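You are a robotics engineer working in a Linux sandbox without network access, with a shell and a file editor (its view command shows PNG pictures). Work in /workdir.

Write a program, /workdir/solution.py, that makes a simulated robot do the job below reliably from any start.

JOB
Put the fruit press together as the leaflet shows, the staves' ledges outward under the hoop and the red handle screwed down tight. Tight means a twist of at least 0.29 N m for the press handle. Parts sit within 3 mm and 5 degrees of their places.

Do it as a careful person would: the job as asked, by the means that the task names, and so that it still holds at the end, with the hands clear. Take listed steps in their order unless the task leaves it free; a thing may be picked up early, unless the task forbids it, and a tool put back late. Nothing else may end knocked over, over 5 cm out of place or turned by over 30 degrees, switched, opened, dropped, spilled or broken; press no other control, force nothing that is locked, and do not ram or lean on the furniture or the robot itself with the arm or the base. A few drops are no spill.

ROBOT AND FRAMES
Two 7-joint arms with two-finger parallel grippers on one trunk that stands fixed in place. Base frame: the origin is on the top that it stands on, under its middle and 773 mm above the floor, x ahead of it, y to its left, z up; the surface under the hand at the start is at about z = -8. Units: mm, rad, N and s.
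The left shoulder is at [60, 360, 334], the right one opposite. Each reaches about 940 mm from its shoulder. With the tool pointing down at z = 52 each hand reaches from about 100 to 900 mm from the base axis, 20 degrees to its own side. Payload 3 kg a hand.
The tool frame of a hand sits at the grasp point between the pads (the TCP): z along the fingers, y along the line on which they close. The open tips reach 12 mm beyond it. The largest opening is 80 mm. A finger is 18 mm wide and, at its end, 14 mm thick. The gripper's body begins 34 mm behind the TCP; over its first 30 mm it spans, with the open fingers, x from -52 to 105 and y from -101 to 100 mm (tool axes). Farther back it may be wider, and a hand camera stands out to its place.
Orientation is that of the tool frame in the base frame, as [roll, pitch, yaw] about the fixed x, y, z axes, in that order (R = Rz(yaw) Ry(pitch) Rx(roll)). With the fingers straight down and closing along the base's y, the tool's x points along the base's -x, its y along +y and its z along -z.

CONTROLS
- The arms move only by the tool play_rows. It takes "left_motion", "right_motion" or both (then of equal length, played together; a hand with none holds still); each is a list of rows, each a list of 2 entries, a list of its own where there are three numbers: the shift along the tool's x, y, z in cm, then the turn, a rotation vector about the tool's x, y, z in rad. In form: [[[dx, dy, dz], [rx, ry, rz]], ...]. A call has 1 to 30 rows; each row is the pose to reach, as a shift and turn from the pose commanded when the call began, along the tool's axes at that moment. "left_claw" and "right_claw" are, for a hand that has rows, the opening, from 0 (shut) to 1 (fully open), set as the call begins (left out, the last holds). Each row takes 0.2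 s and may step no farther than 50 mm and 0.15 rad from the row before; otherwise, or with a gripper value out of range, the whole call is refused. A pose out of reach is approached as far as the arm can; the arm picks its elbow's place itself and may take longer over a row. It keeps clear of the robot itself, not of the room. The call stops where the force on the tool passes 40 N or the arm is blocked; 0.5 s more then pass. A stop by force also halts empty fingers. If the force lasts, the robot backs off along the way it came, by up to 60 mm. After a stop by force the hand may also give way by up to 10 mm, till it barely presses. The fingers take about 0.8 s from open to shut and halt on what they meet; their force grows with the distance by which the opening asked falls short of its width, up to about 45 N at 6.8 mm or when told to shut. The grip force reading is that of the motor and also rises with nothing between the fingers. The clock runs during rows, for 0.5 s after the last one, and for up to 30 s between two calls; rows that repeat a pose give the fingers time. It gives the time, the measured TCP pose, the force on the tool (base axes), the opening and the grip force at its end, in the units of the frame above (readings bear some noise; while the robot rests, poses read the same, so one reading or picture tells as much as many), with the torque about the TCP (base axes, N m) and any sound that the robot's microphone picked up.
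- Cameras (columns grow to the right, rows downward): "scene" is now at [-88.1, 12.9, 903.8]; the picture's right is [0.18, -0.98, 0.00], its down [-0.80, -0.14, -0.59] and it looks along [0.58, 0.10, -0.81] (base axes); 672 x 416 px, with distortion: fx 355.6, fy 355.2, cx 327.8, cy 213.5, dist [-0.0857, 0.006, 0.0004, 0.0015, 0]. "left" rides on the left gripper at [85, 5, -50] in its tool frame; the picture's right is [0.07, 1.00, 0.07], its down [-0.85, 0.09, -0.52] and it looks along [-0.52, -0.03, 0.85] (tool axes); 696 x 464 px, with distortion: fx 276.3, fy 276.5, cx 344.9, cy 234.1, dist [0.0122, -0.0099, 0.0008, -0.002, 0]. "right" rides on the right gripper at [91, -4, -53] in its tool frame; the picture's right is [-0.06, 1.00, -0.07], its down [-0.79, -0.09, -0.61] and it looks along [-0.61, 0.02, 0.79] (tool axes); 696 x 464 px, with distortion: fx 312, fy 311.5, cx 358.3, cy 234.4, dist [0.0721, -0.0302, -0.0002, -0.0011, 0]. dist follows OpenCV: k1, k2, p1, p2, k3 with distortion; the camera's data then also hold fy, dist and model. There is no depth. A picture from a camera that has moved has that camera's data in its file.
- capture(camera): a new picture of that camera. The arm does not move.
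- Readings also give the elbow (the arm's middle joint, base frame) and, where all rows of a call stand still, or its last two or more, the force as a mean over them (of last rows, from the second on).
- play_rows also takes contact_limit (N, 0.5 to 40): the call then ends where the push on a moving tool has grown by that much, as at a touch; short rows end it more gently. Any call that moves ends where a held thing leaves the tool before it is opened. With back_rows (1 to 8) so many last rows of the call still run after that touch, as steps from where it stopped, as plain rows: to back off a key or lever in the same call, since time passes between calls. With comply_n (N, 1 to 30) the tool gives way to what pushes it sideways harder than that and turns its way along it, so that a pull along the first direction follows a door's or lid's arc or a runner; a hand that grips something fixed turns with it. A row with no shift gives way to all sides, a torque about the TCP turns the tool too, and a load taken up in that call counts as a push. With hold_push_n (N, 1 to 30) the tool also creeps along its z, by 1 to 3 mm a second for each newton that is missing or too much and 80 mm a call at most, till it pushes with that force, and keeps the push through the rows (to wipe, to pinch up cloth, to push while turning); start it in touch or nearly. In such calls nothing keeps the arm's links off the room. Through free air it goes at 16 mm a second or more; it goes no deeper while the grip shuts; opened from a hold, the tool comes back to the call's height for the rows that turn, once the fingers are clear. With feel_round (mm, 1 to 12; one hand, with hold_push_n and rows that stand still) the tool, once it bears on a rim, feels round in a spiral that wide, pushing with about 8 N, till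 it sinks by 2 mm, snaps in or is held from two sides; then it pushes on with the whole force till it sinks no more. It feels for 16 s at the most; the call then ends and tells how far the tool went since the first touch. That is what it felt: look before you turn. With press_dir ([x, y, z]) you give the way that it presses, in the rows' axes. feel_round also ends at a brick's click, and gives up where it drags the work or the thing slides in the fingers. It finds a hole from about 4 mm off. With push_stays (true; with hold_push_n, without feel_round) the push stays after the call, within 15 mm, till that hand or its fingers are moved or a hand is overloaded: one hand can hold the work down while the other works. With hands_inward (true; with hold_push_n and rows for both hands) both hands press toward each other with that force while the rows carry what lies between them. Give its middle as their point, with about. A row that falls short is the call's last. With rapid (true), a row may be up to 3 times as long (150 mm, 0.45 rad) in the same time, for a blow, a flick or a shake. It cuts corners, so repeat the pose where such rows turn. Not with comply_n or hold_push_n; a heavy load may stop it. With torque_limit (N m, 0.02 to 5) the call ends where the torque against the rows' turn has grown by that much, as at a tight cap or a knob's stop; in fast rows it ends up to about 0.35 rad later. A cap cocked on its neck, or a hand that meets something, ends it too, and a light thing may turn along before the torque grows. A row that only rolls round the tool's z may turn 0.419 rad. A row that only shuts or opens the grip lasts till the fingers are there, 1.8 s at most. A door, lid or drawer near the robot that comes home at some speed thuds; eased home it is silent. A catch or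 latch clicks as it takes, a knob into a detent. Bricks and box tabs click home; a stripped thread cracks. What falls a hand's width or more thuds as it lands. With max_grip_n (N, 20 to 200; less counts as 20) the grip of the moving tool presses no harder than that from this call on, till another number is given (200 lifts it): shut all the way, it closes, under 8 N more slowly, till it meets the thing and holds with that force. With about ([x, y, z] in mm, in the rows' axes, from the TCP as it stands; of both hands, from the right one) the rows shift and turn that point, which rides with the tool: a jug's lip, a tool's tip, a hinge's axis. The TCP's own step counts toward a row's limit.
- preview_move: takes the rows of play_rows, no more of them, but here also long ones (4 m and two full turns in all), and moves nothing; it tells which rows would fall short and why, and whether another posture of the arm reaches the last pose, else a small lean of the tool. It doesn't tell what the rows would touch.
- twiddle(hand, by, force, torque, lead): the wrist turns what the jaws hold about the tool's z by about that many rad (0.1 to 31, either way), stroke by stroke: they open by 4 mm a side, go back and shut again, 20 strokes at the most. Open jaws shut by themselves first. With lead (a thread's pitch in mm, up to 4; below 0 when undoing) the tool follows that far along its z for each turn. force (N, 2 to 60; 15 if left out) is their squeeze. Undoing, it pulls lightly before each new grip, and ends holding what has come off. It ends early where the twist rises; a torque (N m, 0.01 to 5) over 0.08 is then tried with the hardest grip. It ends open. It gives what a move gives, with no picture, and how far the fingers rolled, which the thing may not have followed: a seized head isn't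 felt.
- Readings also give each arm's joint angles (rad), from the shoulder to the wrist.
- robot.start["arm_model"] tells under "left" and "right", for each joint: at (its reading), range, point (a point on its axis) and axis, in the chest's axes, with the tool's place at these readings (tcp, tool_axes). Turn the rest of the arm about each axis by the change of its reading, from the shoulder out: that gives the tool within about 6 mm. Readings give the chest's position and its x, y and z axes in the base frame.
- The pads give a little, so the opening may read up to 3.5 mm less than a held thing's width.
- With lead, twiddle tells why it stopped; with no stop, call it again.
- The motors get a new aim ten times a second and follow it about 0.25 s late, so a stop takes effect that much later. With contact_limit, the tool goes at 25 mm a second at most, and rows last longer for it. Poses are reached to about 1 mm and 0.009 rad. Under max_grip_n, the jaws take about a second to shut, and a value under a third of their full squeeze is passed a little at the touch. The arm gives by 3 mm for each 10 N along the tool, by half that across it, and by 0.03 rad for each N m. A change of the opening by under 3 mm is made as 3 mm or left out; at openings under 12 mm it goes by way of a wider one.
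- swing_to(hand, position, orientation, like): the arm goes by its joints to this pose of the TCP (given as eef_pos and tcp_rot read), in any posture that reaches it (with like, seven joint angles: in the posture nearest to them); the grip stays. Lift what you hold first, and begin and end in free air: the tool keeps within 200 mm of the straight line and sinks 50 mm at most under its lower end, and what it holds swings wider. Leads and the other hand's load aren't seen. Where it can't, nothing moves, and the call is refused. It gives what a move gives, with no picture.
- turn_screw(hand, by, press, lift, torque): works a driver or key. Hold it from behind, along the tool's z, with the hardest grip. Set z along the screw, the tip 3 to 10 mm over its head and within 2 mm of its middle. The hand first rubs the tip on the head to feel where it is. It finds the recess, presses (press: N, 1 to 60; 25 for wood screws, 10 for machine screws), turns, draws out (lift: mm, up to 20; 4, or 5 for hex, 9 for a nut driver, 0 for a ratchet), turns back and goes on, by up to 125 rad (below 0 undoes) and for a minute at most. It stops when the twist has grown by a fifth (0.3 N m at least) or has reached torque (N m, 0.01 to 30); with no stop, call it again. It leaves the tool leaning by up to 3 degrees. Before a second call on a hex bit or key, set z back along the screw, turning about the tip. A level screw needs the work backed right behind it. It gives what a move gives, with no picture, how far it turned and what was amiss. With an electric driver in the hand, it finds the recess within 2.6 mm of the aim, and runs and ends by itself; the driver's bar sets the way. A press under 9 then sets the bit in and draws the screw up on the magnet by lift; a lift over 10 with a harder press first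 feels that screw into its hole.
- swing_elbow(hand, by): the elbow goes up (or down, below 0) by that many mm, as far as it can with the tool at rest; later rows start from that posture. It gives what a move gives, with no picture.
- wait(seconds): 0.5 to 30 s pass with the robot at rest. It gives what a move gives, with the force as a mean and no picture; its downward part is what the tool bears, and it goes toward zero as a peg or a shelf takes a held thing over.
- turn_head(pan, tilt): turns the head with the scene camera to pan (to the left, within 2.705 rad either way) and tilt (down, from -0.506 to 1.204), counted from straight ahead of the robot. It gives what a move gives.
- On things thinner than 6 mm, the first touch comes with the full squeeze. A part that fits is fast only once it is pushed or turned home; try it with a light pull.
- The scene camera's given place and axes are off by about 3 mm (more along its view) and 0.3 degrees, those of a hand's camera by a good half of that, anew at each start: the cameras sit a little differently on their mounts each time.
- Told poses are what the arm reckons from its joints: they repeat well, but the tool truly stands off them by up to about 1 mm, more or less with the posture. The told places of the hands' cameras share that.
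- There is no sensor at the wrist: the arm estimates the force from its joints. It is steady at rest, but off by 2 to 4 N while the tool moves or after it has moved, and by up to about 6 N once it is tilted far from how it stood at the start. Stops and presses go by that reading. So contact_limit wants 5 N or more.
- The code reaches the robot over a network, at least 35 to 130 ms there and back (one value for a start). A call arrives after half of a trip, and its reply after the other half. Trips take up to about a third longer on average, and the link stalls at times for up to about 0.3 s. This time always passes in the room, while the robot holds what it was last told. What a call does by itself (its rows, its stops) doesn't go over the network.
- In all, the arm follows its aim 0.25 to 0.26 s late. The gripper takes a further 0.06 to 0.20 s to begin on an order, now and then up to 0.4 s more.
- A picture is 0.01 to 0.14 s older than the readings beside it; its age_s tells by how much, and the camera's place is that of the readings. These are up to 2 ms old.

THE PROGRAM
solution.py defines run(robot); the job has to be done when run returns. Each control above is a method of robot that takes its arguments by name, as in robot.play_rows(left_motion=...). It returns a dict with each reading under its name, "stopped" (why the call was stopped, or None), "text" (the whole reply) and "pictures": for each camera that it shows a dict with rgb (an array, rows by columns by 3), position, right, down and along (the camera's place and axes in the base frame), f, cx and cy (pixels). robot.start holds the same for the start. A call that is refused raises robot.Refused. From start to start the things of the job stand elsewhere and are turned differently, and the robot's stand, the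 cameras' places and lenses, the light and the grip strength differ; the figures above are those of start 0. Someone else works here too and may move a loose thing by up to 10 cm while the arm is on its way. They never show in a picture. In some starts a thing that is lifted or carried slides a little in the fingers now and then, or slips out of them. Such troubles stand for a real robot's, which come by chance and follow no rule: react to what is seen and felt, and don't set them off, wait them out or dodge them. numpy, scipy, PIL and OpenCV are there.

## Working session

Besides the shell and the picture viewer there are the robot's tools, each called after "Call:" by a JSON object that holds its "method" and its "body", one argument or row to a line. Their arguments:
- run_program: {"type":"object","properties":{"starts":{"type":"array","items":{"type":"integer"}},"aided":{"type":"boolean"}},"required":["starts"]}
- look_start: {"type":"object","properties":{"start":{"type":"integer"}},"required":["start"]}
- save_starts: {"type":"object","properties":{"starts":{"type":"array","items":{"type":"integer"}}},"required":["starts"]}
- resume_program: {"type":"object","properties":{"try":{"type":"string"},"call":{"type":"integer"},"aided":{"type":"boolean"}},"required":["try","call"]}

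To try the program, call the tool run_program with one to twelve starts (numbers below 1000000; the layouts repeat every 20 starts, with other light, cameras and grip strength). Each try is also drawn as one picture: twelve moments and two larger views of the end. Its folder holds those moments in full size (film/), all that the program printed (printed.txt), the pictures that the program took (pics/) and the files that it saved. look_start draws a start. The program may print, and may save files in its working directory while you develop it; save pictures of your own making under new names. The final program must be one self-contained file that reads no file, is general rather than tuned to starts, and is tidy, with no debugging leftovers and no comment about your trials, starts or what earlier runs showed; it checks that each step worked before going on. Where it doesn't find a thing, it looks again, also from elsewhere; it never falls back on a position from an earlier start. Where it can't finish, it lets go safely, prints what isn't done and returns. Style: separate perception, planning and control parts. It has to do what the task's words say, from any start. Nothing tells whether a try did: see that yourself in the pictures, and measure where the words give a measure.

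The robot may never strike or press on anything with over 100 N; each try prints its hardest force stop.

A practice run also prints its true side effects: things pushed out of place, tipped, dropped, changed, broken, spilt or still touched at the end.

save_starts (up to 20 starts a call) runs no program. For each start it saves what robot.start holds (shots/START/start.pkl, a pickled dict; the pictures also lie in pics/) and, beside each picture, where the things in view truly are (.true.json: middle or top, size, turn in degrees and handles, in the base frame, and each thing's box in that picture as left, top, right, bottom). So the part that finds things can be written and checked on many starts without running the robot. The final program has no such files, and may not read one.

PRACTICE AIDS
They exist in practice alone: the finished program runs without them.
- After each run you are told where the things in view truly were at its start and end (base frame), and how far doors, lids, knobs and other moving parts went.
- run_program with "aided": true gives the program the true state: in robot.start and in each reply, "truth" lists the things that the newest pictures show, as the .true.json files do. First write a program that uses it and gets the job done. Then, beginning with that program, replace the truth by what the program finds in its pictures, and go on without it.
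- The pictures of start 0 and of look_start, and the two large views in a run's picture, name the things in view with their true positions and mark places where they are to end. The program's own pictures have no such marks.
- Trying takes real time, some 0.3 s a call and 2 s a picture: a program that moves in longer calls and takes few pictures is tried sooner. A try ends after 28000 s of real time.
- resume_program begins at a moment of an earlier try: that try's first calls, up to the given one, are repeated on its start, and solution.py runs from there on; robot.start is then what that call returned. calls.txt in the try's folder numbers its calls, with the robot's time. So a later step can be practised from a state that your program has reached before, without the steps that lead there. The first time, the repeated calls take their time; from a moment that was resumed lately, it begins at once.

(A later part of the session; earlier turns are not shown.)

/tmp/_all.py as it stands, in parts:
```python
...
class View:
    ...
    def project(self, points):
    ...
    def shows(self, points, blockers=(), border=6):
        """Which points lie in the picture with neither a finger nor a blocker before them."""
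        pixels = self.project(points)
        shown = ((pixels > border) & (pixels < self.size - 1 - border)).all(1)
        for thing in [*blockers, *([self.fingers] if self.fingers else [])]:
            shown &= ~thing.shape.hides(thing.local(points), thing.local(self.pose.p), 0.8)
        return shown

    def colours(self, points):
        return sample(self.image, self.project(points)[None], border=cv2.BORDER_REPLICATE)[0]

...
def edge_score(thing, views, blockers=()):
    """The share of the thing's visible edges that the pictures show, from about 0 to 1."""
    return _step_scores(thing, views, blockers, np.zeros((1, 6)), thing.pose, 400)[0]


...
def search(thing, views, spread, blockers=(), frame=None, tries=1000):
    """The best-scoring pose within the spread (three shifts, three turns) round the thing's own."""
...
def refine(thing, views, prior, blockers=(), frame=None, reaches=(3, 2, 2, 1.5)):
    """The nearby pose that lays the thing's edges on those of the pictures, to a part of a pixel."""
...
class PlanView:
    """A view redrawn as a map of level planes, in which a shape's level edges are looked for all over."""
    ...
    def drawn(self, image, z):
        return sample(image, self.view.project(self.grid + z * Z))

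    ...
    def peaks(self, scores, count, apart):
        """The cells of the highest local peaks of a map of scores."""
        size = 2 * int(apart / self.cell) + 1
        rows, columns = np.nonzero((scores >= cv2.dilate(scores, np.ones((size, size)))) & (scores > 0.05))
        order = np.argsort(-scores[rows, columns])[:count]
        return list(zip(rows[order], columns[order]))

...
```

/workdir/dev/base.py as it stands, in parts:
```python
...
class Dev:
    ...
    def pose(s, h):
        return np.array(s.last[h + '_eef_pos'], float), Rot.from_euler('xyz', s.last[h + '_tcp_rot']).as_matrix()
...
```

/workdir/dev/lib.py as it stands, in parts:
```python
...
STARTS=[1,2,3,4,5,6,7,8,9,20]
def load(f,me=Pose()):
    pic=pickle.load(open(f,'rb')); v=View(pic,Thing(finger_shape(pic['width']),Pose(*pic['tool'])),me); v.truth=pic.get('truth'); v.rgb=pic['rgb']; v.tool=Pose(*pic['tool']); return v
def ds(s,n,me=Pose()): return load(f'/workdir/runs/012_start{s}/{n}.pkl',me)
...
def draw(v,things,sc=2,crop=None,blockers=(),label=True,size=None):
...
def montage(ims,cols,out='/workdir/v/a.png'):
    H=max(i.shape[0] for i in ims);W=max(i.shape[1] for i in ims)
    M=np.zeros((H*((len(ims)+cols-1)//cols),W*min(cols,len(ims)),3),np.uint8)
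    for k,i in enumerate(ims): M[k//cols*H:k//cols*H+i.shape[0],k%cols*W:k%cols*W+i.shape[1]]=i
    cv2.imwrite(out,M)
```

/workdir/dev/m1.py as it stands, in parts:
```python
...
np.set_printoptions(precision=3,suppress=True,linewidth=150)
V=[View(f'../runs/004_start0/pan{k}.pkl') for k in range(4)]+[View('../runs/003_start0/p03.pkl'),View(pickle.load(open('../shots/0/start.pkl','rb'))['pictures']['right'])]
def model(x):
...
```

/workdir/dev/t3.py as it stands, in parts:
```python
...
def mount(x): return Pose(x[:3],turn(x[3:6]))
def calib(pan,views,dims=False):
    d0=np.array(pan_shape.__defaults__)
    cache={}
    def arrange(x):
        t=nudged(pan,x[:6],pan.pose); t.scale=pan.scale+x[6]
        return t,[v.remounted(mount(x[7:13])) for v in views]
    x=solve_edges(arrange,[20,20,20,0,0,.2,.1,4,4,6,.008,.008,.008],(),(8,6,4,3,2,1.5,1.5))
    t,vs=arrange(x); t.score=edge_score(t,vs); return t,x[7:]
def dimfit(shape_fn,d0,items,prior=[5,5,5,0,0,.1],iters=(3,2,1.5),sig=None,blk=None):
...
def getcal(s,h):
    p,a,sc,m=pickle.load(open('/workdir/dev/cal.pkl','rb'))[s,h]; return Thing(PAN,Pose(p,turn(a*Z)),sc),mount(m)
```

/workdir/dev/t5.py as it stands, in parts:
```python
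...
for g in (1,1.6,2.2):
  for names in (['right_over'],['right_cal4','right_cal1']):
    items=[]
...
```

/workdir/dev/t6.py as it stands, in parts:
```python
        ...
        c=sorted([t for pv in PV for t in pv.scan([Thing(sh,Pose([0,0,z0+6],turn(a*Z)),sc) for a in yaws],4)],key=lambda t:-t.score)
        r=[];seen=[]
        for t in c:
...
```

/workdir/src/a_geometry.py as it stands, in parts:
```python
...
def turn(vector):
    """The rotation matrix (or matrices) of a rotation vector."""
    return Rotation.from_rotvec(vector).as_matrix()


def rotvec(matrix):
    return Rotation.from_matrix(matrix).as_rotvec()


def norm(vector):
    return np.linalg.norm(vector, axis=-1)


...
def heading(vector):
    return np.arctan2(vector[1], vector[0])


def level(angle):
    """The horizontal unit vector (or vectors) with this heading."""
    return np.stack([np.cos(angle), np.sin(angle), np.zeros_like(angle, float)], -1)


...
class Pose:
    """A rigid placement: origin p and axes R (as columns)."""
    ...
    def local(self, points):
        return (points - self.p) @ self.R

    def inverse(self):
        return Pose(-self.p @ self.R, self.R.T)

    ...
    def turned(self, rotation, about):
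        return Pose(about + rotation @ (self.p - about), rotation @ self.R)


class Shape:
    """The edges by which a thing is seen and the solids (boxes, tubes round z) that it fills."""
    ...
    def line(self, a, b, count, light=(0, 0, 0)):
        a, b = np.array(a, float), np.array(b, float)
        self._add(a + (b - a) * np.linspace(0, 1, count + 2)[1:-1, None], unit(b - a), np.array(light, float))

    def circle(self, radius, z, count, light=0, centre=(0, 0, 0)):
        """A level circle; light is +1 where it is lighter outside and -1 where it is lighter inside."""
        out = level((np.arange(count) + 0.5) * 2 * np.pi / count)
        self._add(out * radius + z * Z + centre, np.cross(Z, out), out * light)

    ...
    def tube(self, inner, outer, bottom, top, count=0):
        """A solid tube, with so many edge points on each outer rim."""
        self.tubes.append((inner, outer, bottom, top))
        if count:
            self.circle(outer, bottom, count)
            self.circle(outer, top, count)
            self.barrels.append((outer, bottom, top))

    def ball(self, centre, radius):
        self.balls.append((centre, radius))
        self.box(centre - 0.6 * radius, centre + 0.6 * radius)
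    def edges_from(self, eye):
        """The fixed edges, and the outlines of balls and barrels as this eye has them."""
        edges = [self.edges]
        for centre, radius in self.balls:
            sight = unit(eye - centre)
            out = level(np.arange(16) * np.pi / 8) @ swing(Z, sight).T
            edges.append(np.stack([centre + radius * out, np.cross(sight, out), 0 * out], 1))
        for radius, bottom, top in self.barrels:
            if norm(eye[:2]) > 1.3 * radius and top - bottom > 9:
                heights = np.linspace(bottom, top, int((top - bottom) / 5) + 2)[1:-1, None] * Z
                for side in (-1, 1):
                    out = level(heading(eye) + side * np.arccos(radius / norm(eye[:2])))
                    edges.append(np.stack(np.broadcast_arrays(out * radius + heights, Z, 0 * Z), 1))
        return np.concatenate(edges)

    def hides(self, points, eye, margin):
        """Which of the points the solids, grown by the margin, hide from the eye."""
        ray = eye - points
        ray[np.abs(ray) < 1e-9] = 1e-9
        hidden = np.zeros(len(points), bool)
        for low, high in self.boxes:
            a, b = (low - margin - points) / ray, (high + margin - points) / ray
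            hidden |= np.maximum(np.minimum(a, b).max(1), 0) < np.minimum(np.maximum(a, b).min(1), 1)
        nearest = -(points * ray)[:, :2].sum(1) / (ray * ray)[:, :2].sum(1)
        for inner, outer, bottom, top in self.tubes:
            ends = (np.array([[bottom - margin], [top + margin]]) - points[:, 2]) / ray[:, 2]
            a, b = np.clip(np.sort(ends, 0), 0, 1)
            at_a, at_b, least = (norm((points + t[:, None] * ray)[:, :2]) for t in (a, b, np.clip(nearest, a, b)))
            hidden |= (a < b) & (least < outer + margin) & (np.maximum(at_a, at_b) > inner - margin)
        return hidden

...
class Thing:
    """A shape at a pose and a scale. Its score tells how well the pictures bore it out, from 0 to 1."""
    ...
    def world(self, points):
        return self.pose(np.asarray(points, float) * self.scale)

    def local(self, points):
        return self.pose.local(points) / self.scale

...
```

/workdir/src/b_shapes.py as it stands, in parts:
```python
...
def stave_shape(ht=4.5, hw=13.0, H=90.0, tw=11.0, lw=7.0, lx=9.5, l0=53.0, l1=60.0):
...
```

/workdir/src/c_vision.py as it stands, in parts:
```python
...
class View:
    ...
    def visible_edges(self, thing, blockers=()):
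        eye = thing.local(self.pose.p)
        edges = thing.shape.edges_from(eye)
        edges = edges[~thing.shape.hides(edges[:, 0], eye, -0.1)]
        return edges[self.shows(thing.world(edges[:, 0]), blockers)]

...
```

View /workdir/v/a.png

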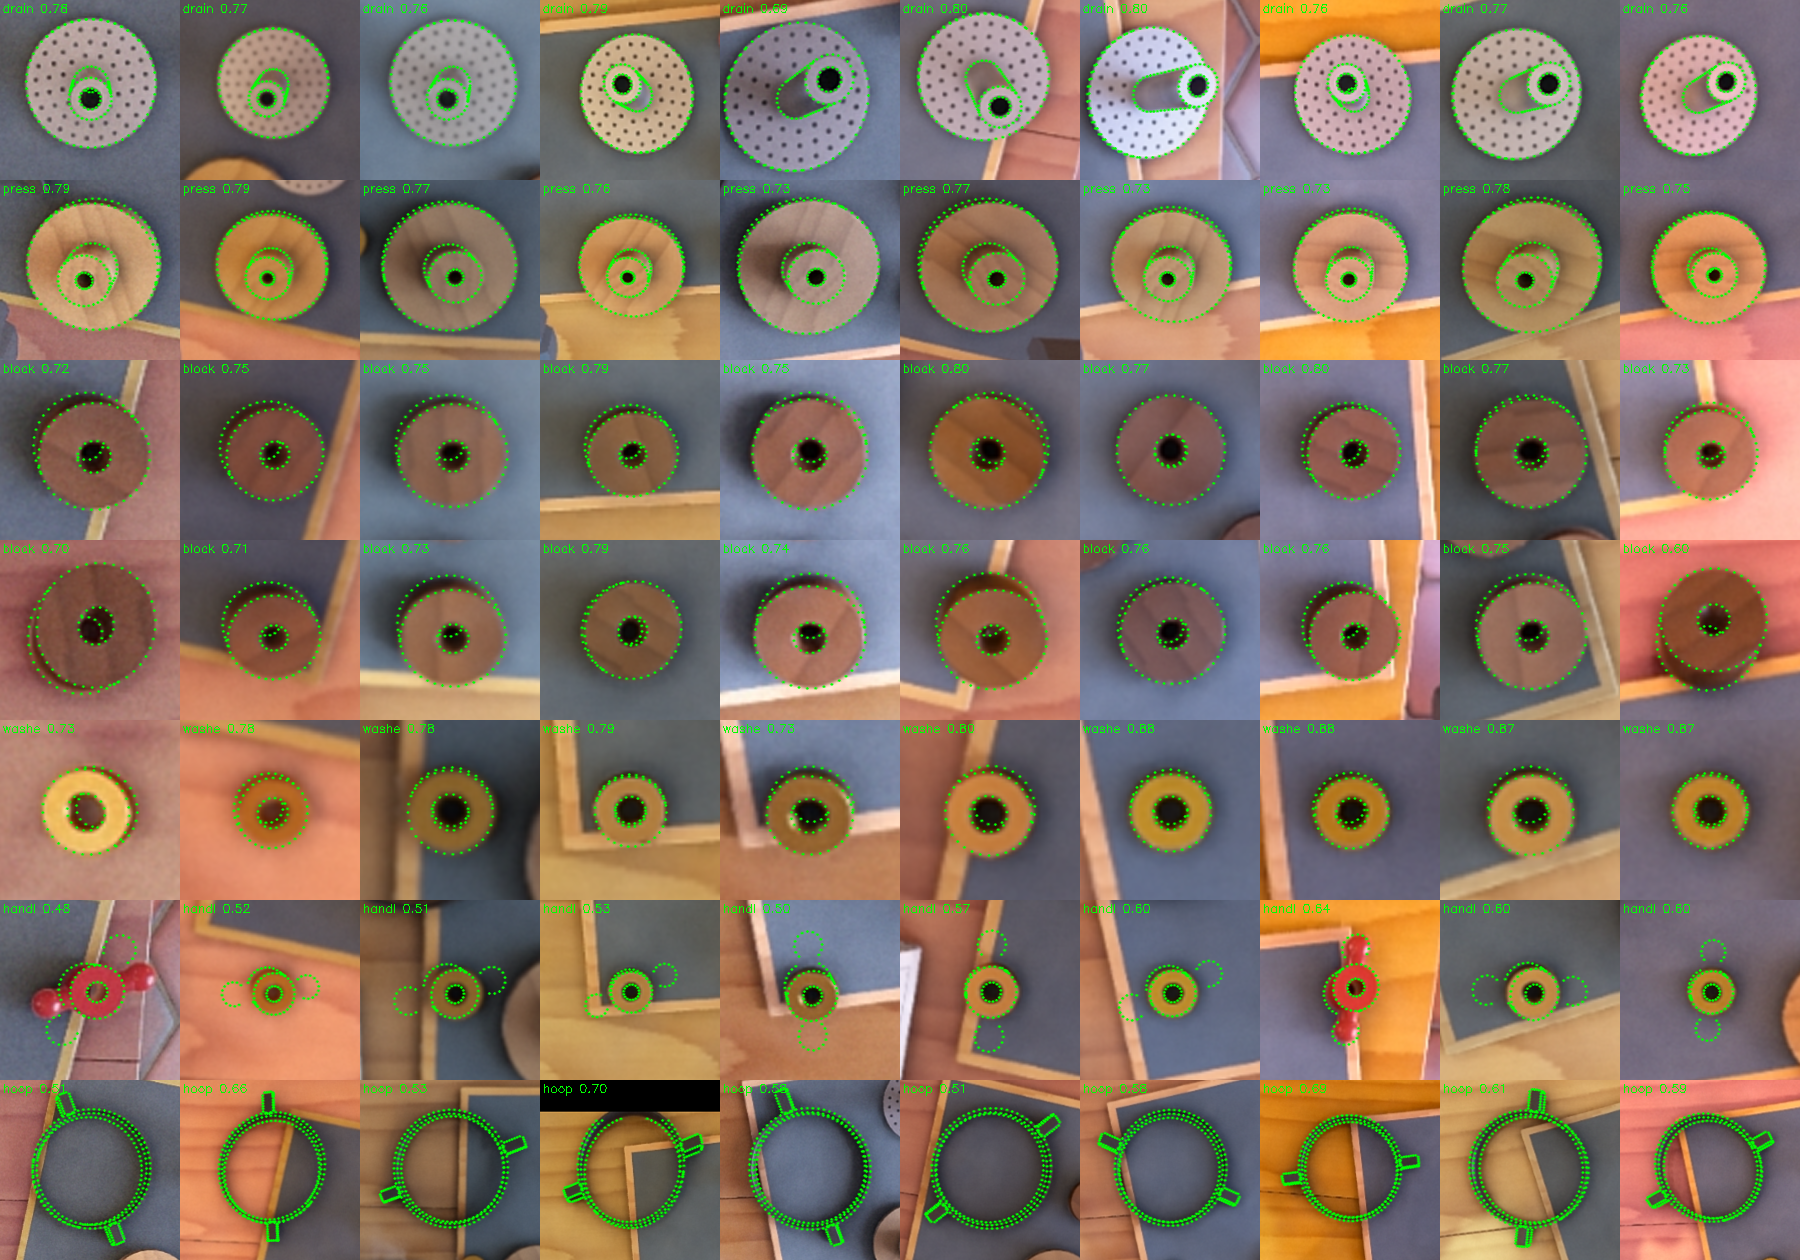

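```bash
cd /workdir; python3 - <<'E'
s=open('src/c_vision.py').read()
s=s.replace('''        edges = thing.shape.edges
        edges = edges[~thing.shape.hides(edges[:, 0], thing.local(thing.pose.p + 1e5 * Z), -0.1)]
''','''        edges = thing.shape.edges_seen(thing.local(thing.pose.p + 1e5 * Z))
''')
s=s.replace('''        eye = thing.local(self.pose.p)
        edges = thing.shape.edges_from(eye)
        edges = edges[~thing.shape.hides(edges[:, 0], eye, -0.1)]
''','''        edges = thing.shape.edges_seen(thing.local(self.pose.p))
''')
open('src/c_vision.py','w').write(s)
s=open('src/a_geometry.py').read()
s=s.replace('''    def hides(self''','''    def edges_seen(self, eye):
        edges = self.edges_from(eye)
        return edges[~self.hides(edges[:, 0], eye, -0.1)]

    def hides(self''')
open('src/a_geometry.py','w').write(s)
s=open('dev/t6.py').read()
s=s.replace("r=[];seen=[]","r=[];seen=[]; c=[t for t in c if all(norm((t.pose.p-f.pose.p)[:2])>20 for f in found)]")
open('dev/t6.py','w').write(s)
E
cd dev; python3 t6.py | grep handle; cat > t7.py <<'E'
from t3 import *
P=pickle.load(open('parts.pkl','rb')); VV={}
for s in STARTS:
    pan,m=getcal(s,'left'); VV[s]=pan,[ds(s,n,m) for n in ('pa0','pa1','pa2','left_cal0','left_cal4','left_cal5','left_cal1')]
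for fn in (drain_shape,plate_shape,block_shape,washer_shape,handle_shape,hoop_shape):
    sh=fn(); items=[(Thing(sh,Pose(p,R),VV[s][0].scale),VV[s][1]) for s in STARTS for n,p,R in P[s] if n==sh.name]
    z=[VV[s][0].pose.p[2] for s in STARTS for n,p,R in P[s] if n==sh.name]
    print(sh.name); dimfit(fn,fn.__defaults__,items,[5,5,5,.1,.1,.1*(fn in(handle_shape,hoop_shape))],iters=(3,3,2,2,1.5,1.5))
    print([(round(float(t.pose.p[2]-z0),1),round(np.degrees(t.tilt))) for (t,_),z0 in zip(items,z)])
    if fn is handle_shape: ims=[draw(v[1],[t],crop=40,size=180,label=2) for t,v in items]+[draw(v[2],[t],crop=40,size=180,label=2) for t,v in items]
montage(ims,10)
E
python3 t7.py | grep -v '^[23] '
```

```text
1 handle 0.60(0.65) [778. 342.   6.] t1 | 0.49(0.50) [323. 279. -11.] t4 | 0.27(0.37) [386.  66.   1.] t11
2 handle 0.61(0.62) [612. 417.  -2.] t5 | 0.29(0.39) [289. 117.  17.] t14 | 0.22(0.51) [562. 298.   4.] t2
3 handle 0.60(0.52) [714. 500.  -6.] t0 | 0.26(0.39) [537.  96.  16.] t21 | 0.25(0.43) [305. 211.   7.] t8
4 handle 0.63(0.59) [718. 397.   6.] t1 | 0.28(0.36) [369.   7.   7.] t18 | 0.26(0.42) [349.  -8.  11.] t10
5 handle 0.62(0.74) [574. 509.   6.] t2 | 0.25(0.43) [265. 152.  11.] t3 | 0.17(0.33) [277. 176.  13.] t11
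6 handle 0.61(0.63) [592. 453.  -2.] t4 | 0.29(0.42) [251. 165.  11.] t1 | 0.21(0.47) [665. 331.   4.] t9
7 handle 0.51(0.50) [593. 510.   1.] t8 | 0.23(0.43) [299. 160.   7.] t2 | 0.19(0.41) [711. 430.   3.] t4
8 handle 0.65(0.63) [712. 366.   5.] t2 | 0.34(0.43) [186.  43.  13.] t16 | 0.27(0.41) [459. -39.  15.] t15
9 handle 0.59(0.67) [640. 571.   5.] t1 | 0.39(0.42) [303. 187.  17.] t21 | 0.27(0.38) [312. 191.   8.] t9
20 handle 0.59(0.56) [637. 523.   5.] t1 | 0.29(0.43) [269. 157.   8.] t12 | 0.28(0.31) [516.  45.   7.] t8
drain plate
1.5 {'hole': 5.65, 'r': 39.99, 'h': 0.03, 'r2': 10.69, 'H': 58.17}
1.5 {'hole': 5.65, 'r': 39.99, 'h': 0.02, 'r2': 10.68, 'H': 58.13}
[(10.9, 0), (11.9, 0), (11.3, 0), (11.1, 0), (11.6, 0), (12.2, 0), (10.2, 10), (10.7, 0), (11.6, 0), (10.7, 0)]
pressing plateTraceback (most recent call last):
  File "/workdir/dev/t7.py", line 8, in <module>
    print(sh.name); dimfit(fn,fn.__defaults__,items,[5,5,5,.1,.1,.1*(fn in(handle_shape,hoop_shape))],iters=(3,3,2,2,1.5,1.5))
                    ~~~~~~^^^^^^^^^^^^^^^^^^^^^^^^^^^^^^^^^^^^^^^^^^^^^^^^^^^^^^^^^^^^^^^^^^^^^^^^^^^^^^^^^^^^^^^^^^^^^^^^^^^^
  File "/workdir/dev/t3.py", line 25, in dimfit
    J=np.concatenate(J);r=np.concatenate(r);w=np.concatenate(w); A=(J.T*w)@J; b=(J.T*w)@r; n=len(d)
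ValueError: need at least one array to concatenate
```

View /workdir/v/a.png

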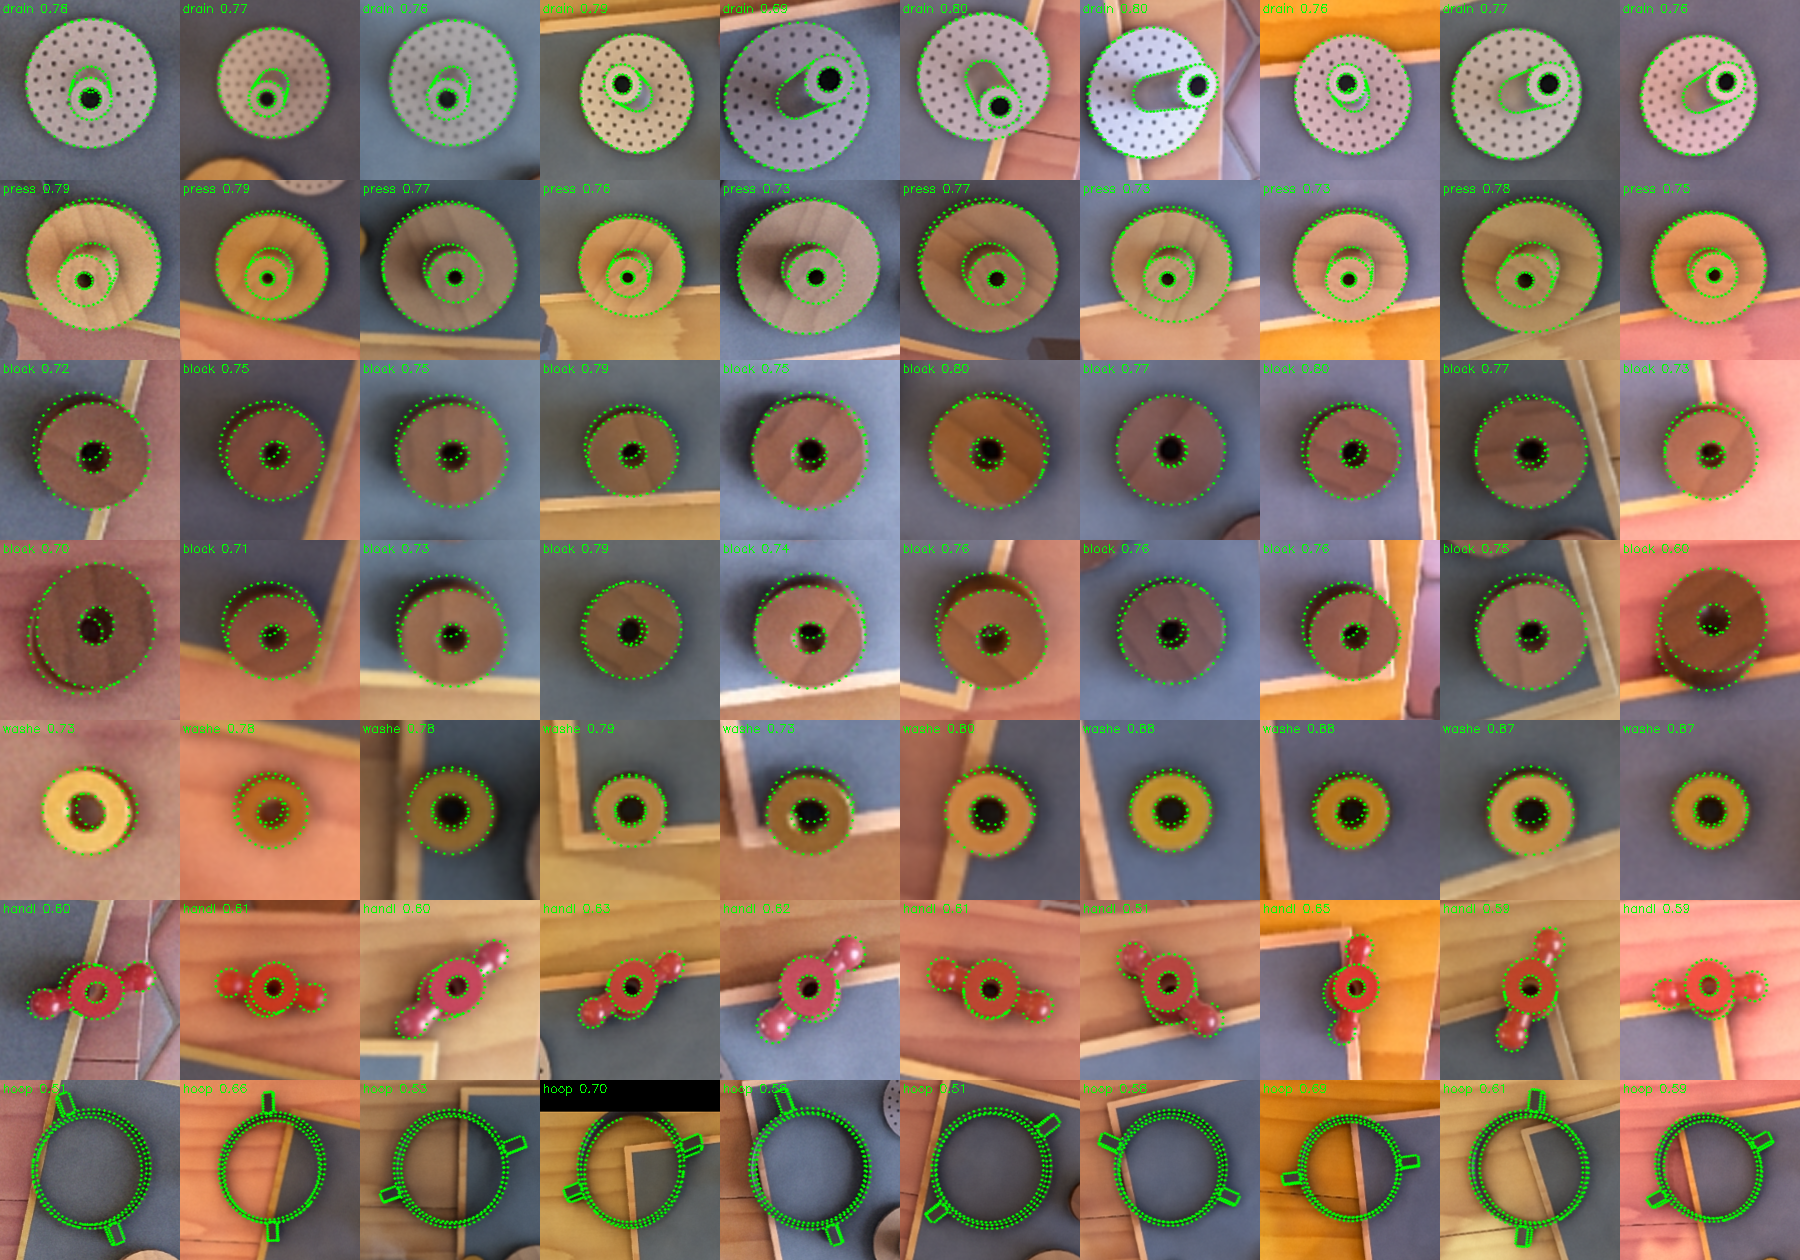

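```bash
cd /workdir; python3 - <<'E'
s=open('src/a_geometry.py').read()
s=s.replace('''            self.circle(outer, bottom, count)
            self.circle(outer, top, count)
            self.barrels.append((outer, bottom, top))
''','''            self.circle(outer, top, count)
        if count and top - bottom > 5:
            self.circle(outer, bottom, count)
            self.barrels.append((outer, bottom, top))
''')
s=s.replace("if norm(eye[:2]) > 1.3 * radius and top - bottom > 9:","if norm(eye[:2]) > 1.3 * radius:").replace("int((top - bottom) / 5) + 2","int((top - bottom) / 4.3) + 2")
open('src/a_geometry.py','w').write(s)
E
cd dev; python3 t7.py | grep -v '^[23] '
cat > t8.py <<'E'
from t3 import *
def ledge_map(pv,z):
    im=pv.drawn(pv.view.toned[...,0].copy(),z); ok=cv2.erode((im>300).astype(np.uint8),np.ones((15,15)))
    im=cv2.GaussianBlur(im,(0,0),1.2)
    return cv2.GaussianBlur(cv2.morphologyEx(im,cv2.MORPH_BLACKHAT,cv2.getStructuringElement(cv2.MORPH_ELLIPSE,(15,15))),(0,0),2)*ok/100
def tone(t,V,bl=()):
    r=[]
    for v in V:
        if t.local(v.pose.p)[0]<15: continue
        P=t.world([[9.5,-3,58],[9.5,3,58],[4.5,-10,60],[4.5,10,60],[4.5,0,72],[4.5,0,82]])
        if v.shows(P,bl).all(): c=v.colours(P)[:,0]; r.append(1-c[:2].max()/np.sort(c[2:])[1])
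    return np.array(r)
ims=[];out={}
for s in STARTS:
    pan,m=getcal(s,'right'); V=[ds(s,f'st{k}',m) for k in range(3)]; sc=pan.scale; z0=pan.pose.p[2]+8*sc
    T={tuple(t['centre']):t for v in V for t in v.truth if 'stave' in t['name']}; T=[(np.array(t['centre'])-2.4*level(np.radians(t['yaw']-90)),t['yaw']-90,t['tilt']) for t in T.values()]
    t0=time.time(); PV=[PlanView(v,pan.pose.p+[0,-290,0],340) for v in V]
    M=np.sort([ledge_map(pv,z0+58*sc) for pv in PV],0)[-2]
    print(s,len(T)); F=[]
    for c in PV[0].peaks(M,16,10):
        p=PV[0].grid[c]+z0*Z; t=Thing(STAVE,Pose(p-7*X),sc)
        t=search(t,V,[4,4,2,0,0,.7],frame=Pose(p),tries=400); t=refine(t,V,[3,3,2,.02,.02,.2])
        k=np.argmin([norm(q[0]-t.middle) for q in T]); e=t.middle-T[k][0]
        print('   %.2f %.2f'%(M[c],t.score),tone(t,V),(e,round(np.degrees(heading(t.pose.x))-T[k][1]),T[k][2]) if norm(e)<6 else '--------'); 
        if norm(e)<3: F.append(t)
    print(time.time()-t0,len(F)); ims.append(draw(V[0],F,.85)); out[s]=[(t.pose.p,t.pose.R) for t in F]
montage(ims[:9],3); pickle.dump(out,open('staves.pkl','wb'))
E
python3 t8.py > /tmp/o; head -54 /tmp/o; grep -v '^  ' /tmp/o | tr '\n' ';'
```

```text
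drain plate
1.5 {'hole': 5.65, 'r': 39.99, 'h': 4.44, 'r2': 10.73, 'H': 62.59}
1.5 {'hole': 5.65, 'r': 39.99, 'h': 4.37, 'r2': 10.73, 'H': 62.51}
[(6.7, 0), (7.8, 0), (7.2, 0), (7.1, 0), (7.3, 0), (8.0, 0), (6.3, 10), (6.6, 0), (7.2, 0), (6.5, 0)]
pressing plate
1.5 {'hole': 5.61, 'r': 44.95, 'h': 9.07, 'r2': 17.77, 'H': 27.27}
1.5 {'hole': 5.61, 'r': 44.96, 'h': 9.08, 'r2': 17.78, 'H': 27.27}
[(10.1, 0), (10.7, 0), (10.5, 1), (10.0, 0), (11.0, 0), (10.4, 0), (11.0, 0), (10.0, 0), (10.8, 0), (9.8, 0)]
block
1.5 {'hole': 7.43, 'r': 24.54, 'h': 14.31}
1.5 {'hole': 7.44, 'r': 24.52, 'h': 14.33}
[(7.0, 0), (-1.1, 1), (7.9, 0), (7.8, 0), (7.7, 1), (7.6, 1), (6.8, 0), (6.9, 1), (7.9, 0), (7.9, 0), (8.0, 1), (7.6, 1), (8.2, 1), (7.9, 0), (6.5, 0), (6.4, 1), (7.7, 0), (7.6, 0), (6.7, 1), (4.1, 11)]
washer
1.5 {'hole': 6.69, 'r': 14.48, 'h': 8.09}
1.5 {'hole': 6.69, 'r': 14.49, 'h': 8.14}
[(-1.0, 2), (0.1, 9), (7.2, 2), (7.2, 2), (7.6, 3), (7.1, 2), (8.1, 1), (7.2, 1), (7.7, 2), (6.8, 2)]
handle
1.5 {'hole': 5.23, 'r': 13.64, 'h': 18.28, 'bx': 24.92, 'bz': 10.86, 'br': 7.64}
1.5 {'hole': 5.23, 'r': 13.63, 'h': 18.31, 'bx': 24.91, 'bz': 10.91, 'br': 7.66}
[(7.3, 1), (0.1, 2), (-1.0, 1), (7.6, 1), (7.4, 1), (-0.2, 1), (2.7, 10), (5.8, 0), (6.7, 0), (6.9, 0)]
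hoop
1.5 {'ri': 59.8, 'ro': 62.33, 'h': 14.39, 'lx': 83.75, 'lw': 5.84, 'l0': 0.8, 'l1': 13.27}
1.5 {'ri': 59.9, 'ro': 62.36, 'h': 14.42, 'lx': 83.75, 'lw': 5.83, 'l0': 0.82, 'l1': 13.28}
[(1.5, 5), (6.3, 7), (6.1, 5), (4.5, 5), (7.7, 0), (2.9, 0), (5.4, 4), (6.7, 5), (5.9, 5), (6.9, 0)]
1 10
   0.77 0.62 [0.69 0.72 0.75] (array([-0.65,  0.05, -0.55]), 0, 0)
   0.74 0.77 [0.71 0.74 0.73] (array([-0.07, -0.4 , -0.44]), 0, 0)
   0.73 0.63 [0.66 0.72 0.71] (array([-0.23,  0.46, -0.3 ]), 0, 0)
   0.72 0.07 [-0.34 -0.57] --------
   0.71 0.79 [0.72 0.72 0.74] (array([-1.13,  0.08, -0.58]), 1, 0)
   0.70 0.72 [0.72 0.7  0.74] (array([-0.71,  0.04, -0.75]), 0, 0)
   0.64 0.43 [-0.26  0.81 -0.11] (array([-0.21, -0.11, -0.2 ]), 1, 0)
   0.63 0.04 [-0.38  0.23] --------
   0.63 0.78 [0.69 0.57] (array([-0.06,  0.29, -0.27]), 0, 0)
   0.59 0.30 [-0.1  -0.72] --------
   0.54 0.18 [ 0.28 -0.08] --------
   0.54 0.21 [-2.79 -0.39] --------
   0.51 0.04 [ 0.49 -0.25 -1.54] --------
   0.50 0.74 [0.66 0.53 0.64] (array([-1.  , -0.72, -0.47]), 0, 0)
   0.50 0.15 [ 0.49 -0.09] --------
   0.50 0.24 [ 0.4  -0.97] --------
0.8129746913909912 8
2 10
   0.74 0.55 [0.71 0.69 0.73] (array([0.98, 0.71, 0.36]), -1, 0)
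   0.73 0.43 [0.7  0.72 0.7 ] (array([ 0.67, -0.42,  0.05]), -1, 0)
   0.73 0.45 [0.7  0.73 0.7 ] (array([ 0.15, -0.3 ,  0.01]), 0, 0)
   0.66 0.52 [0.73 0.65 0.63] (array([-0.16,  0.17,  0.07]), -1, 0)
   0.65 0.68 [0.71 0.66 0.64] (array([-0.35,  0.16, -0.3 ]), 0, 0)
   0.63 0.19 [-0.21  0.58  0.59] --------
   0.61 0.77 [0.71 0.67 0.65] (array([-0.21, -0.23,  0.32]), 0, 0)
   0.55 0.23 [ 0.57  0.44 -0.11] --------
   0.50 0.75 [0.67] (array([0.46, 0.85, 0.26]), 0, 0)
   0.50 -0.01 [-0.33 -0.08 -0.66] --------
   0.50 0.71 [0.73 0.62 0.67] (array([-0.18,  0.35, -0.04]), 0, 0)
   0.50 0.68 [0.67 0.53] (array([0.68, 0.7 , 0.63]), 0, 0)
   0.48 0.13 [0.3  0.48] --------
   0.48 0.03 [0.16] --------
   0.47 0.12 [0.5 0.4] --------
   0.47 0.03 [ 0.28 -0.58 -0.02] --------
0.8215906620025635 9
3 10
   0.80 0.71 [0.7  0.73 0.72] (array([ 0.14,  0.45, -0.18]), 0, 0)
   0.75 0.65 [0.74 0.73 0.75] (array([0.97, 0.36, 0.04]), 0, 0)
   0.71 0.81 [0.73 0.62 0.54] (array([-0.65,  0.75, -0.41]), 1, 0)
   0.70 0.06 [-0.48  0.6 ] --------
   0.68 0.80 [0.7  0.7  0.68] (array([-0.05,  0.88,  0.08]), -1, 0)
   0.68 0.49 [-0.2   0.77  0.75] (array([-0.11,  0.58, -0.09]), 0, 0)
   0.64 0.79 [0.69 0.66 0.66] (array([ 0.15,  0.56, -0.39]), -1, 0)
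   0.62 0.18 [-0.2  -0.14] --------
   0.60 0.02 [-0.21 -1.89] --------
   0.59 0.17 [-0.48  0.32  0.88] --------
   0.58 0.08 [0.58] --------
   0.58 0.20 [ 0.47 -0.53] --------
   0.55 0.15 [-0.59 -0.25] --------
   0.55 0.25 [-0.09] --------
   0.54 0.63 [0.68] (array([0.1 , 0.82, 0.1 ]), -1, 0)
   0.54 0.07 [ 0.11  0.52 -0.22] --------
0.782855749130249 7
1 10;0.8129746913909912 8;2 10;0.8215906620025635 9;3 10;0.782855749130249 7;4 10;0.7856578826904297 9;5 10;0.7776854038238525 8;6 10;0.7850899696350098 9;7 10;0.792959451675415 6;8 10;0.8449788093566895 8;9 10;0.8173754215240479 8;20 10;0.808971643447876 8;
```

View /workdir/v/a.png

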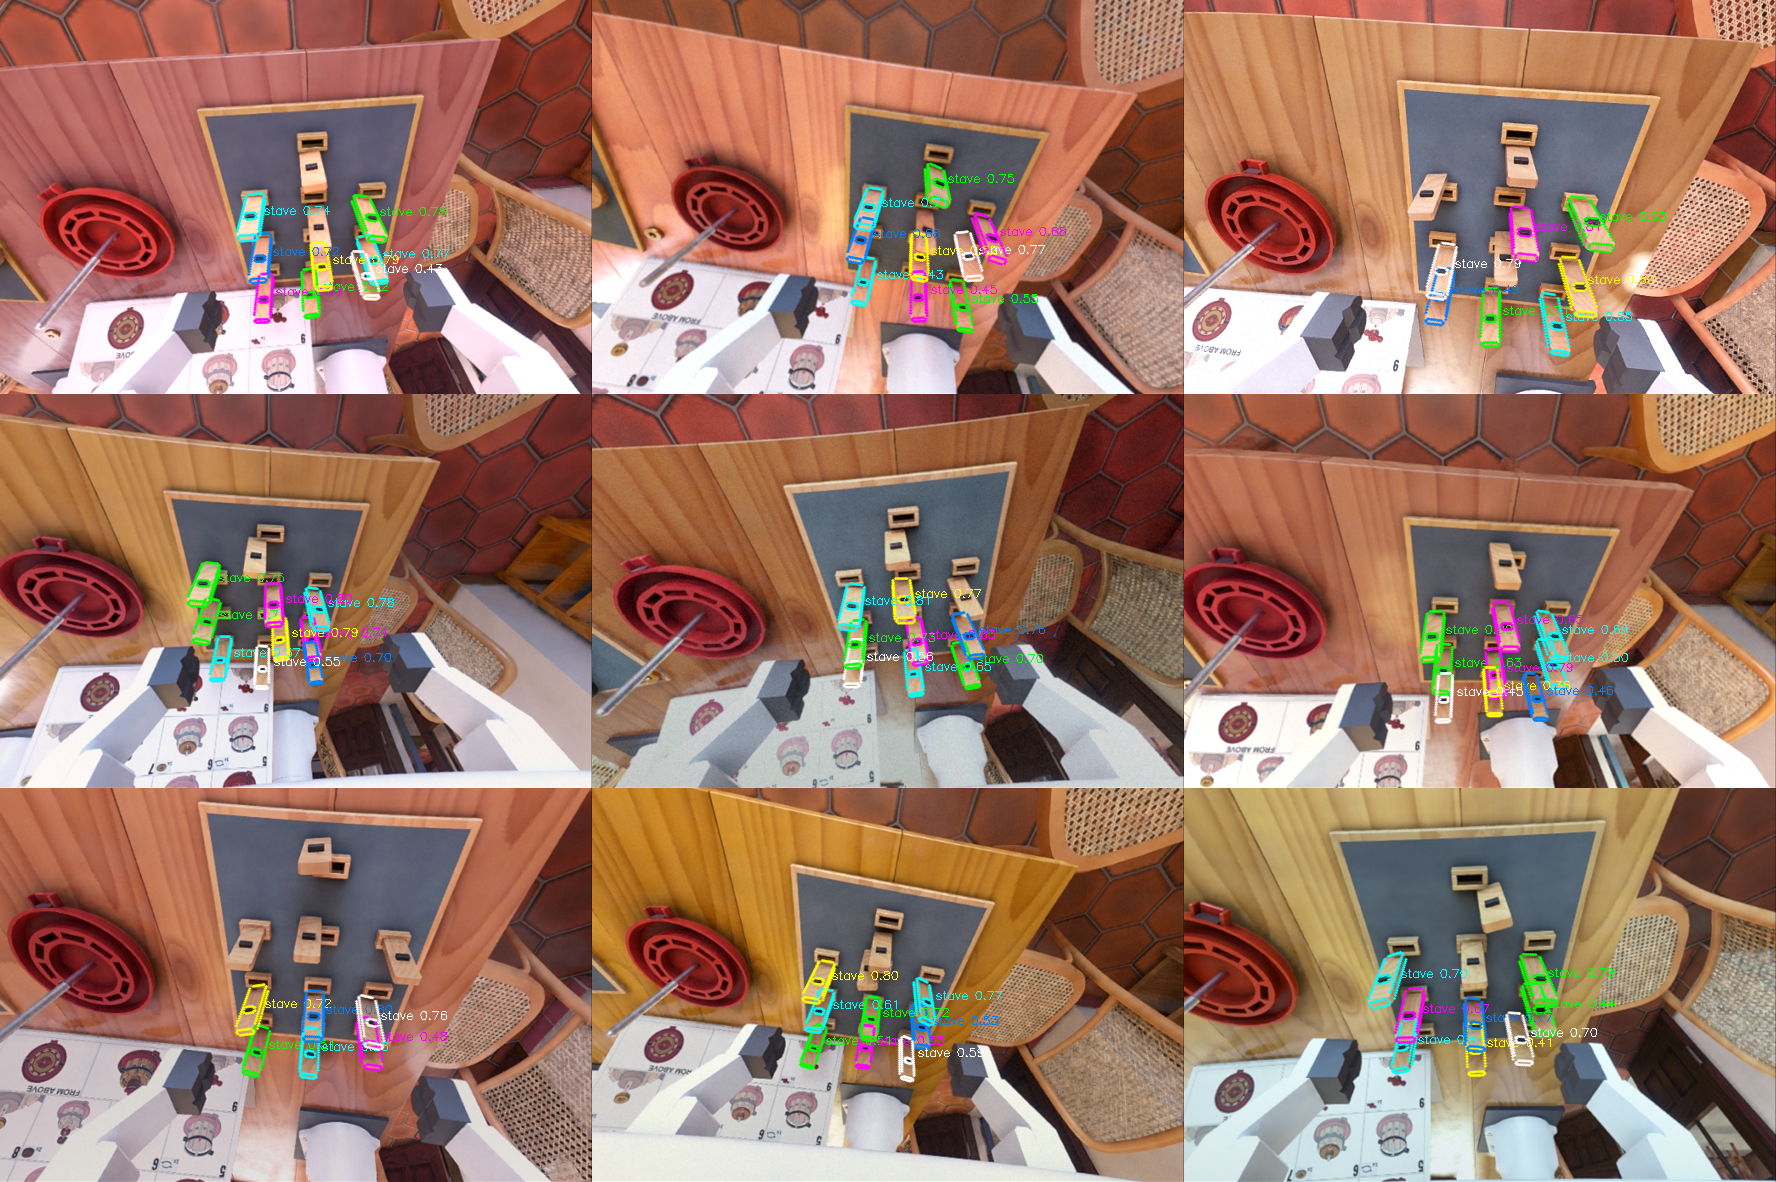

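```bash
cd /workdir/dev; cat > t9.py <<'E'
from t3 import *
P=pickle.load(open('staves.pkl','rb')); items=[];blk=[];it2=[]
def spout_shape(x1=100.,w=13.8,wi=10.5,z1=24.,z0=12.):
    s=Shape('spout')
    for side in(-1,1):
        for y in (w,wi): s.line((88,side*y,z1),(x1,side*y,z1),4); s.line((x1,side*y,z0),(x1,side*y,z1),3)
    s.line((x1,-w,z0),(x1,w,z0),8); s.box((80,-w,z0-3),(x1,w,z0)); return s
for s in STARTS:
    pan,m=getcal(s,'right'); V=[ds(s,n,m) for n in ('st0','st1','st2')]
    T=[Thing(STAVE,Pose(p,R),pan.scale) for p,R in P[s]]
    for t in T: items.append((t,V)); blk.append([b for b in T if b is not t])
    tr=[t for t in ds(s,'right_cal4').truth if 'pan' in t['name']][0]; a=heading(pan.pose.x); a+=np.round((np.radians(tr['yaw']-90)-a)/(np.pi/5))*np.pi/5
    it2.append((Thing(spout_shape(),Pose(pan.pose.p,turn(a*Z)),pan.scale),[ds(s,f'right_cal{k}',m) for k in (2,3,4,5)]))
dimfit(stave_shape,stave_shape.__defaults__,items,blk=blk,iters=(2,2,1.5))
dimfit(spout_shape,spout_shape.__defaults__,it2,[.01,0,0,0,0,0],iters=(4,3,2,2,1.5),blk=[[Thing(PAN,t.pose,t.scale)] for t,_ in it2])
ims=[draw(v,[t.cloud],crop=tuple(np.r_[v.project(t.world([95,0,20]))-30,v.project(t.world([95,0,20]))+30]),size=300) for t,V in it2[2:3] for v in V]
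for t,V in it2: print(np.array([edge_score(t.at(t.pose.turned(turn(k*np.pi/5*Z),t.pose.p)),V,[Thing(PAN,t.pose,t.scale)]) for k in range(10)]))
V=[load(f'../runs/004_start0/pan{k}.pkl') for k in range(4)]+[load('../runs/005_start0/hover.pkl')]
pan,m=calib(Thing(PAN,Pose([565.4,47.6,-8],turn(np.radians(20.85)*Z)),.932),V[:4]); print(pan.pose.p,pan.scale,m)
V=[load(f'../runs/005_start0/{n}.pkl',mount(m)) for n in ('pre','held0','held1','hover','touch')]; it=[]
for v in V:
    t=fit(Thing(STAVE,v.tool@Pose([0,0,85],np.diag([1,-1,-1])),.9315),[v],[4,3,4,.03,.05,.1]); r=v.tool.inverse()@t.pose; print(t.score,r.p,rotvec(r.R@np.diag([1,-1,-1]))*1000,t.pose.p); it.append((t,[v]))
dimfit(stave_shape,stave_shape.__defaults__,it,[1,1,1,.02,.02,.02],sig=[1,.01,.01,1,1,1,1,1])
ims+=[draw(v[0],[t],crop=95,size=600) for t,v in it[::2]]
montage([np.hstack(ims[:4]),np.hstack(ims[4:])],1)
E
python3 t9.py
```

```text
2 {'ht': 4.31, 'hw': 12.9, 'H': 90.23, 'tw': 11.29, 'lw': 7.01, 'lx': 9.2, 'l0': 52.4, 'l1': 59.77}
2 {'ht': 4.25, 'hw': 12.88, 'H': 90.28, 'tw': 11.39, 'lw': 7.02, 'lx': 9.12, 'l0': 52.28, 'l1': 59.69}
1.5 {'ht': 4.22, 'hw': 12.88, 'H': 90.28, 'tw': 11.39, 'lw': 7.01, 'lx': 9.13, 'l0': 52.24, 'l1': 59.62}
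4 {'x1': 99.95, 'w': 13.84, 'wi': 11.19, 'z1': 23.26, 'z0': 11.39}
3 {'x1': 99.95, 'w': 14.1, 'wi': 11.33, 'z1': 23.08, 'z0': 10.78}
2 {'x1': 99.94, 'w': 14.44, 'wi': 11.35, 'z1': 23.2, 'z0': 10.44}
2 {'x1': 99.92, 'w': 14.63, 'wi': 11.36, 'z1': 23.28, 'z0': 10.39}
1.5 {'x1': 99.9, 'w': 14.72, 'wi': 11.34, 'z1': 23.32, 'z0': 10.4}
[ 0.39 -0.12 -0.11 -0.09 -0.06 -0.13 -0.09 -0.07 -0.04 -0.01]
[ 0.26 -0.12 -0.13 -0.13 -0.08  0.02 -0.11 -0.18 -0.07 -0.03]
[ 0.52 -0.06 -0.17 -0.13 -0.12 -0.09 -0.15 -0.07 -0.12 -0.05]
[ 0.48 -0.04 -0.12 -0.1  -0.12 -0.11 -0.09 -0.08 -0.08 -0.02]
[ 0.37 -0.07 -0.06 -0.16 -0.16 -0.12 -0.11 -0.16 -0.02  0.01]
[ 0.44 -0.07 -0.07 -0.05 -0.03 -0.09 -0.05 -0.02 -0.07 -0.04]
[ 0.44 -0.08 -0.1  -0.1  -0.09 -0.08 -0.05 -0.11 -0.17 -0.02]
[ 0.41 -0.08 -0.13 -0.13 -0.15 -0.1  -0.15 -0.09 -0.09 -0.04]
[ 0.52  0.02 -0.09 -0.08 -0.13 -0.15 -0.09 -0.12 -0.13 -0.07]
[ 0.34 -0.11 -0.12 -0.05 -0.09 -0.05 -0.07 -0.09 -0.08 -0.07]
[565.45  47.67  -4.32] 0.9340678097888419 [ 0.37  1.97 -1.62 -0.    0.   -0.  ]
0.8366215180400787 [-0.09  0.51 83.06] [-2.6   2.04  7.25] [ 659.09 -226.18    2.93]
0.8559596400418072 [ 0.12  0.44 82.98] [-5.93  2.8  10.74] [ 659.17 -226.18    3.02]
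0.8696483610011487 [ 1.09  0.34 82.99] [-5.98 12.48  9.93] [ 660.05 -226.22  117.2 ]
0.8812658896820362 [ 0.89  0.68 82.89] [-6.07 12.93  2.47] [614.06  49.9   29.21]
0.7703056569658937 [-2.74  0.5  81.67] [ -5.41 -57.81  -9.94] [610.45  49.53  18.24]
3 {'ht': 4.4, 'hw': 13.0, 'H': 90.0, 'tw': 11.09, 'lw': 7.01, 'lx': 9.88, 'l0': 52.74, 'l1': 59.48}
2 {'ht': 4.4, 'hw': 13.0, 'H': 90.0, 'tw': 11.11, 'lw': 7.03, 'lx': 9.92, 'l0': 52.74, 'l1': 59.46}
1.5 {'ht': 4.42, 'hw': 13.0, 'H': 90.0, 'tw': 11.13, 'lw': 7.03, 'lx': 9.89, 'l0': 52.7, 'l1': 59.47}
```

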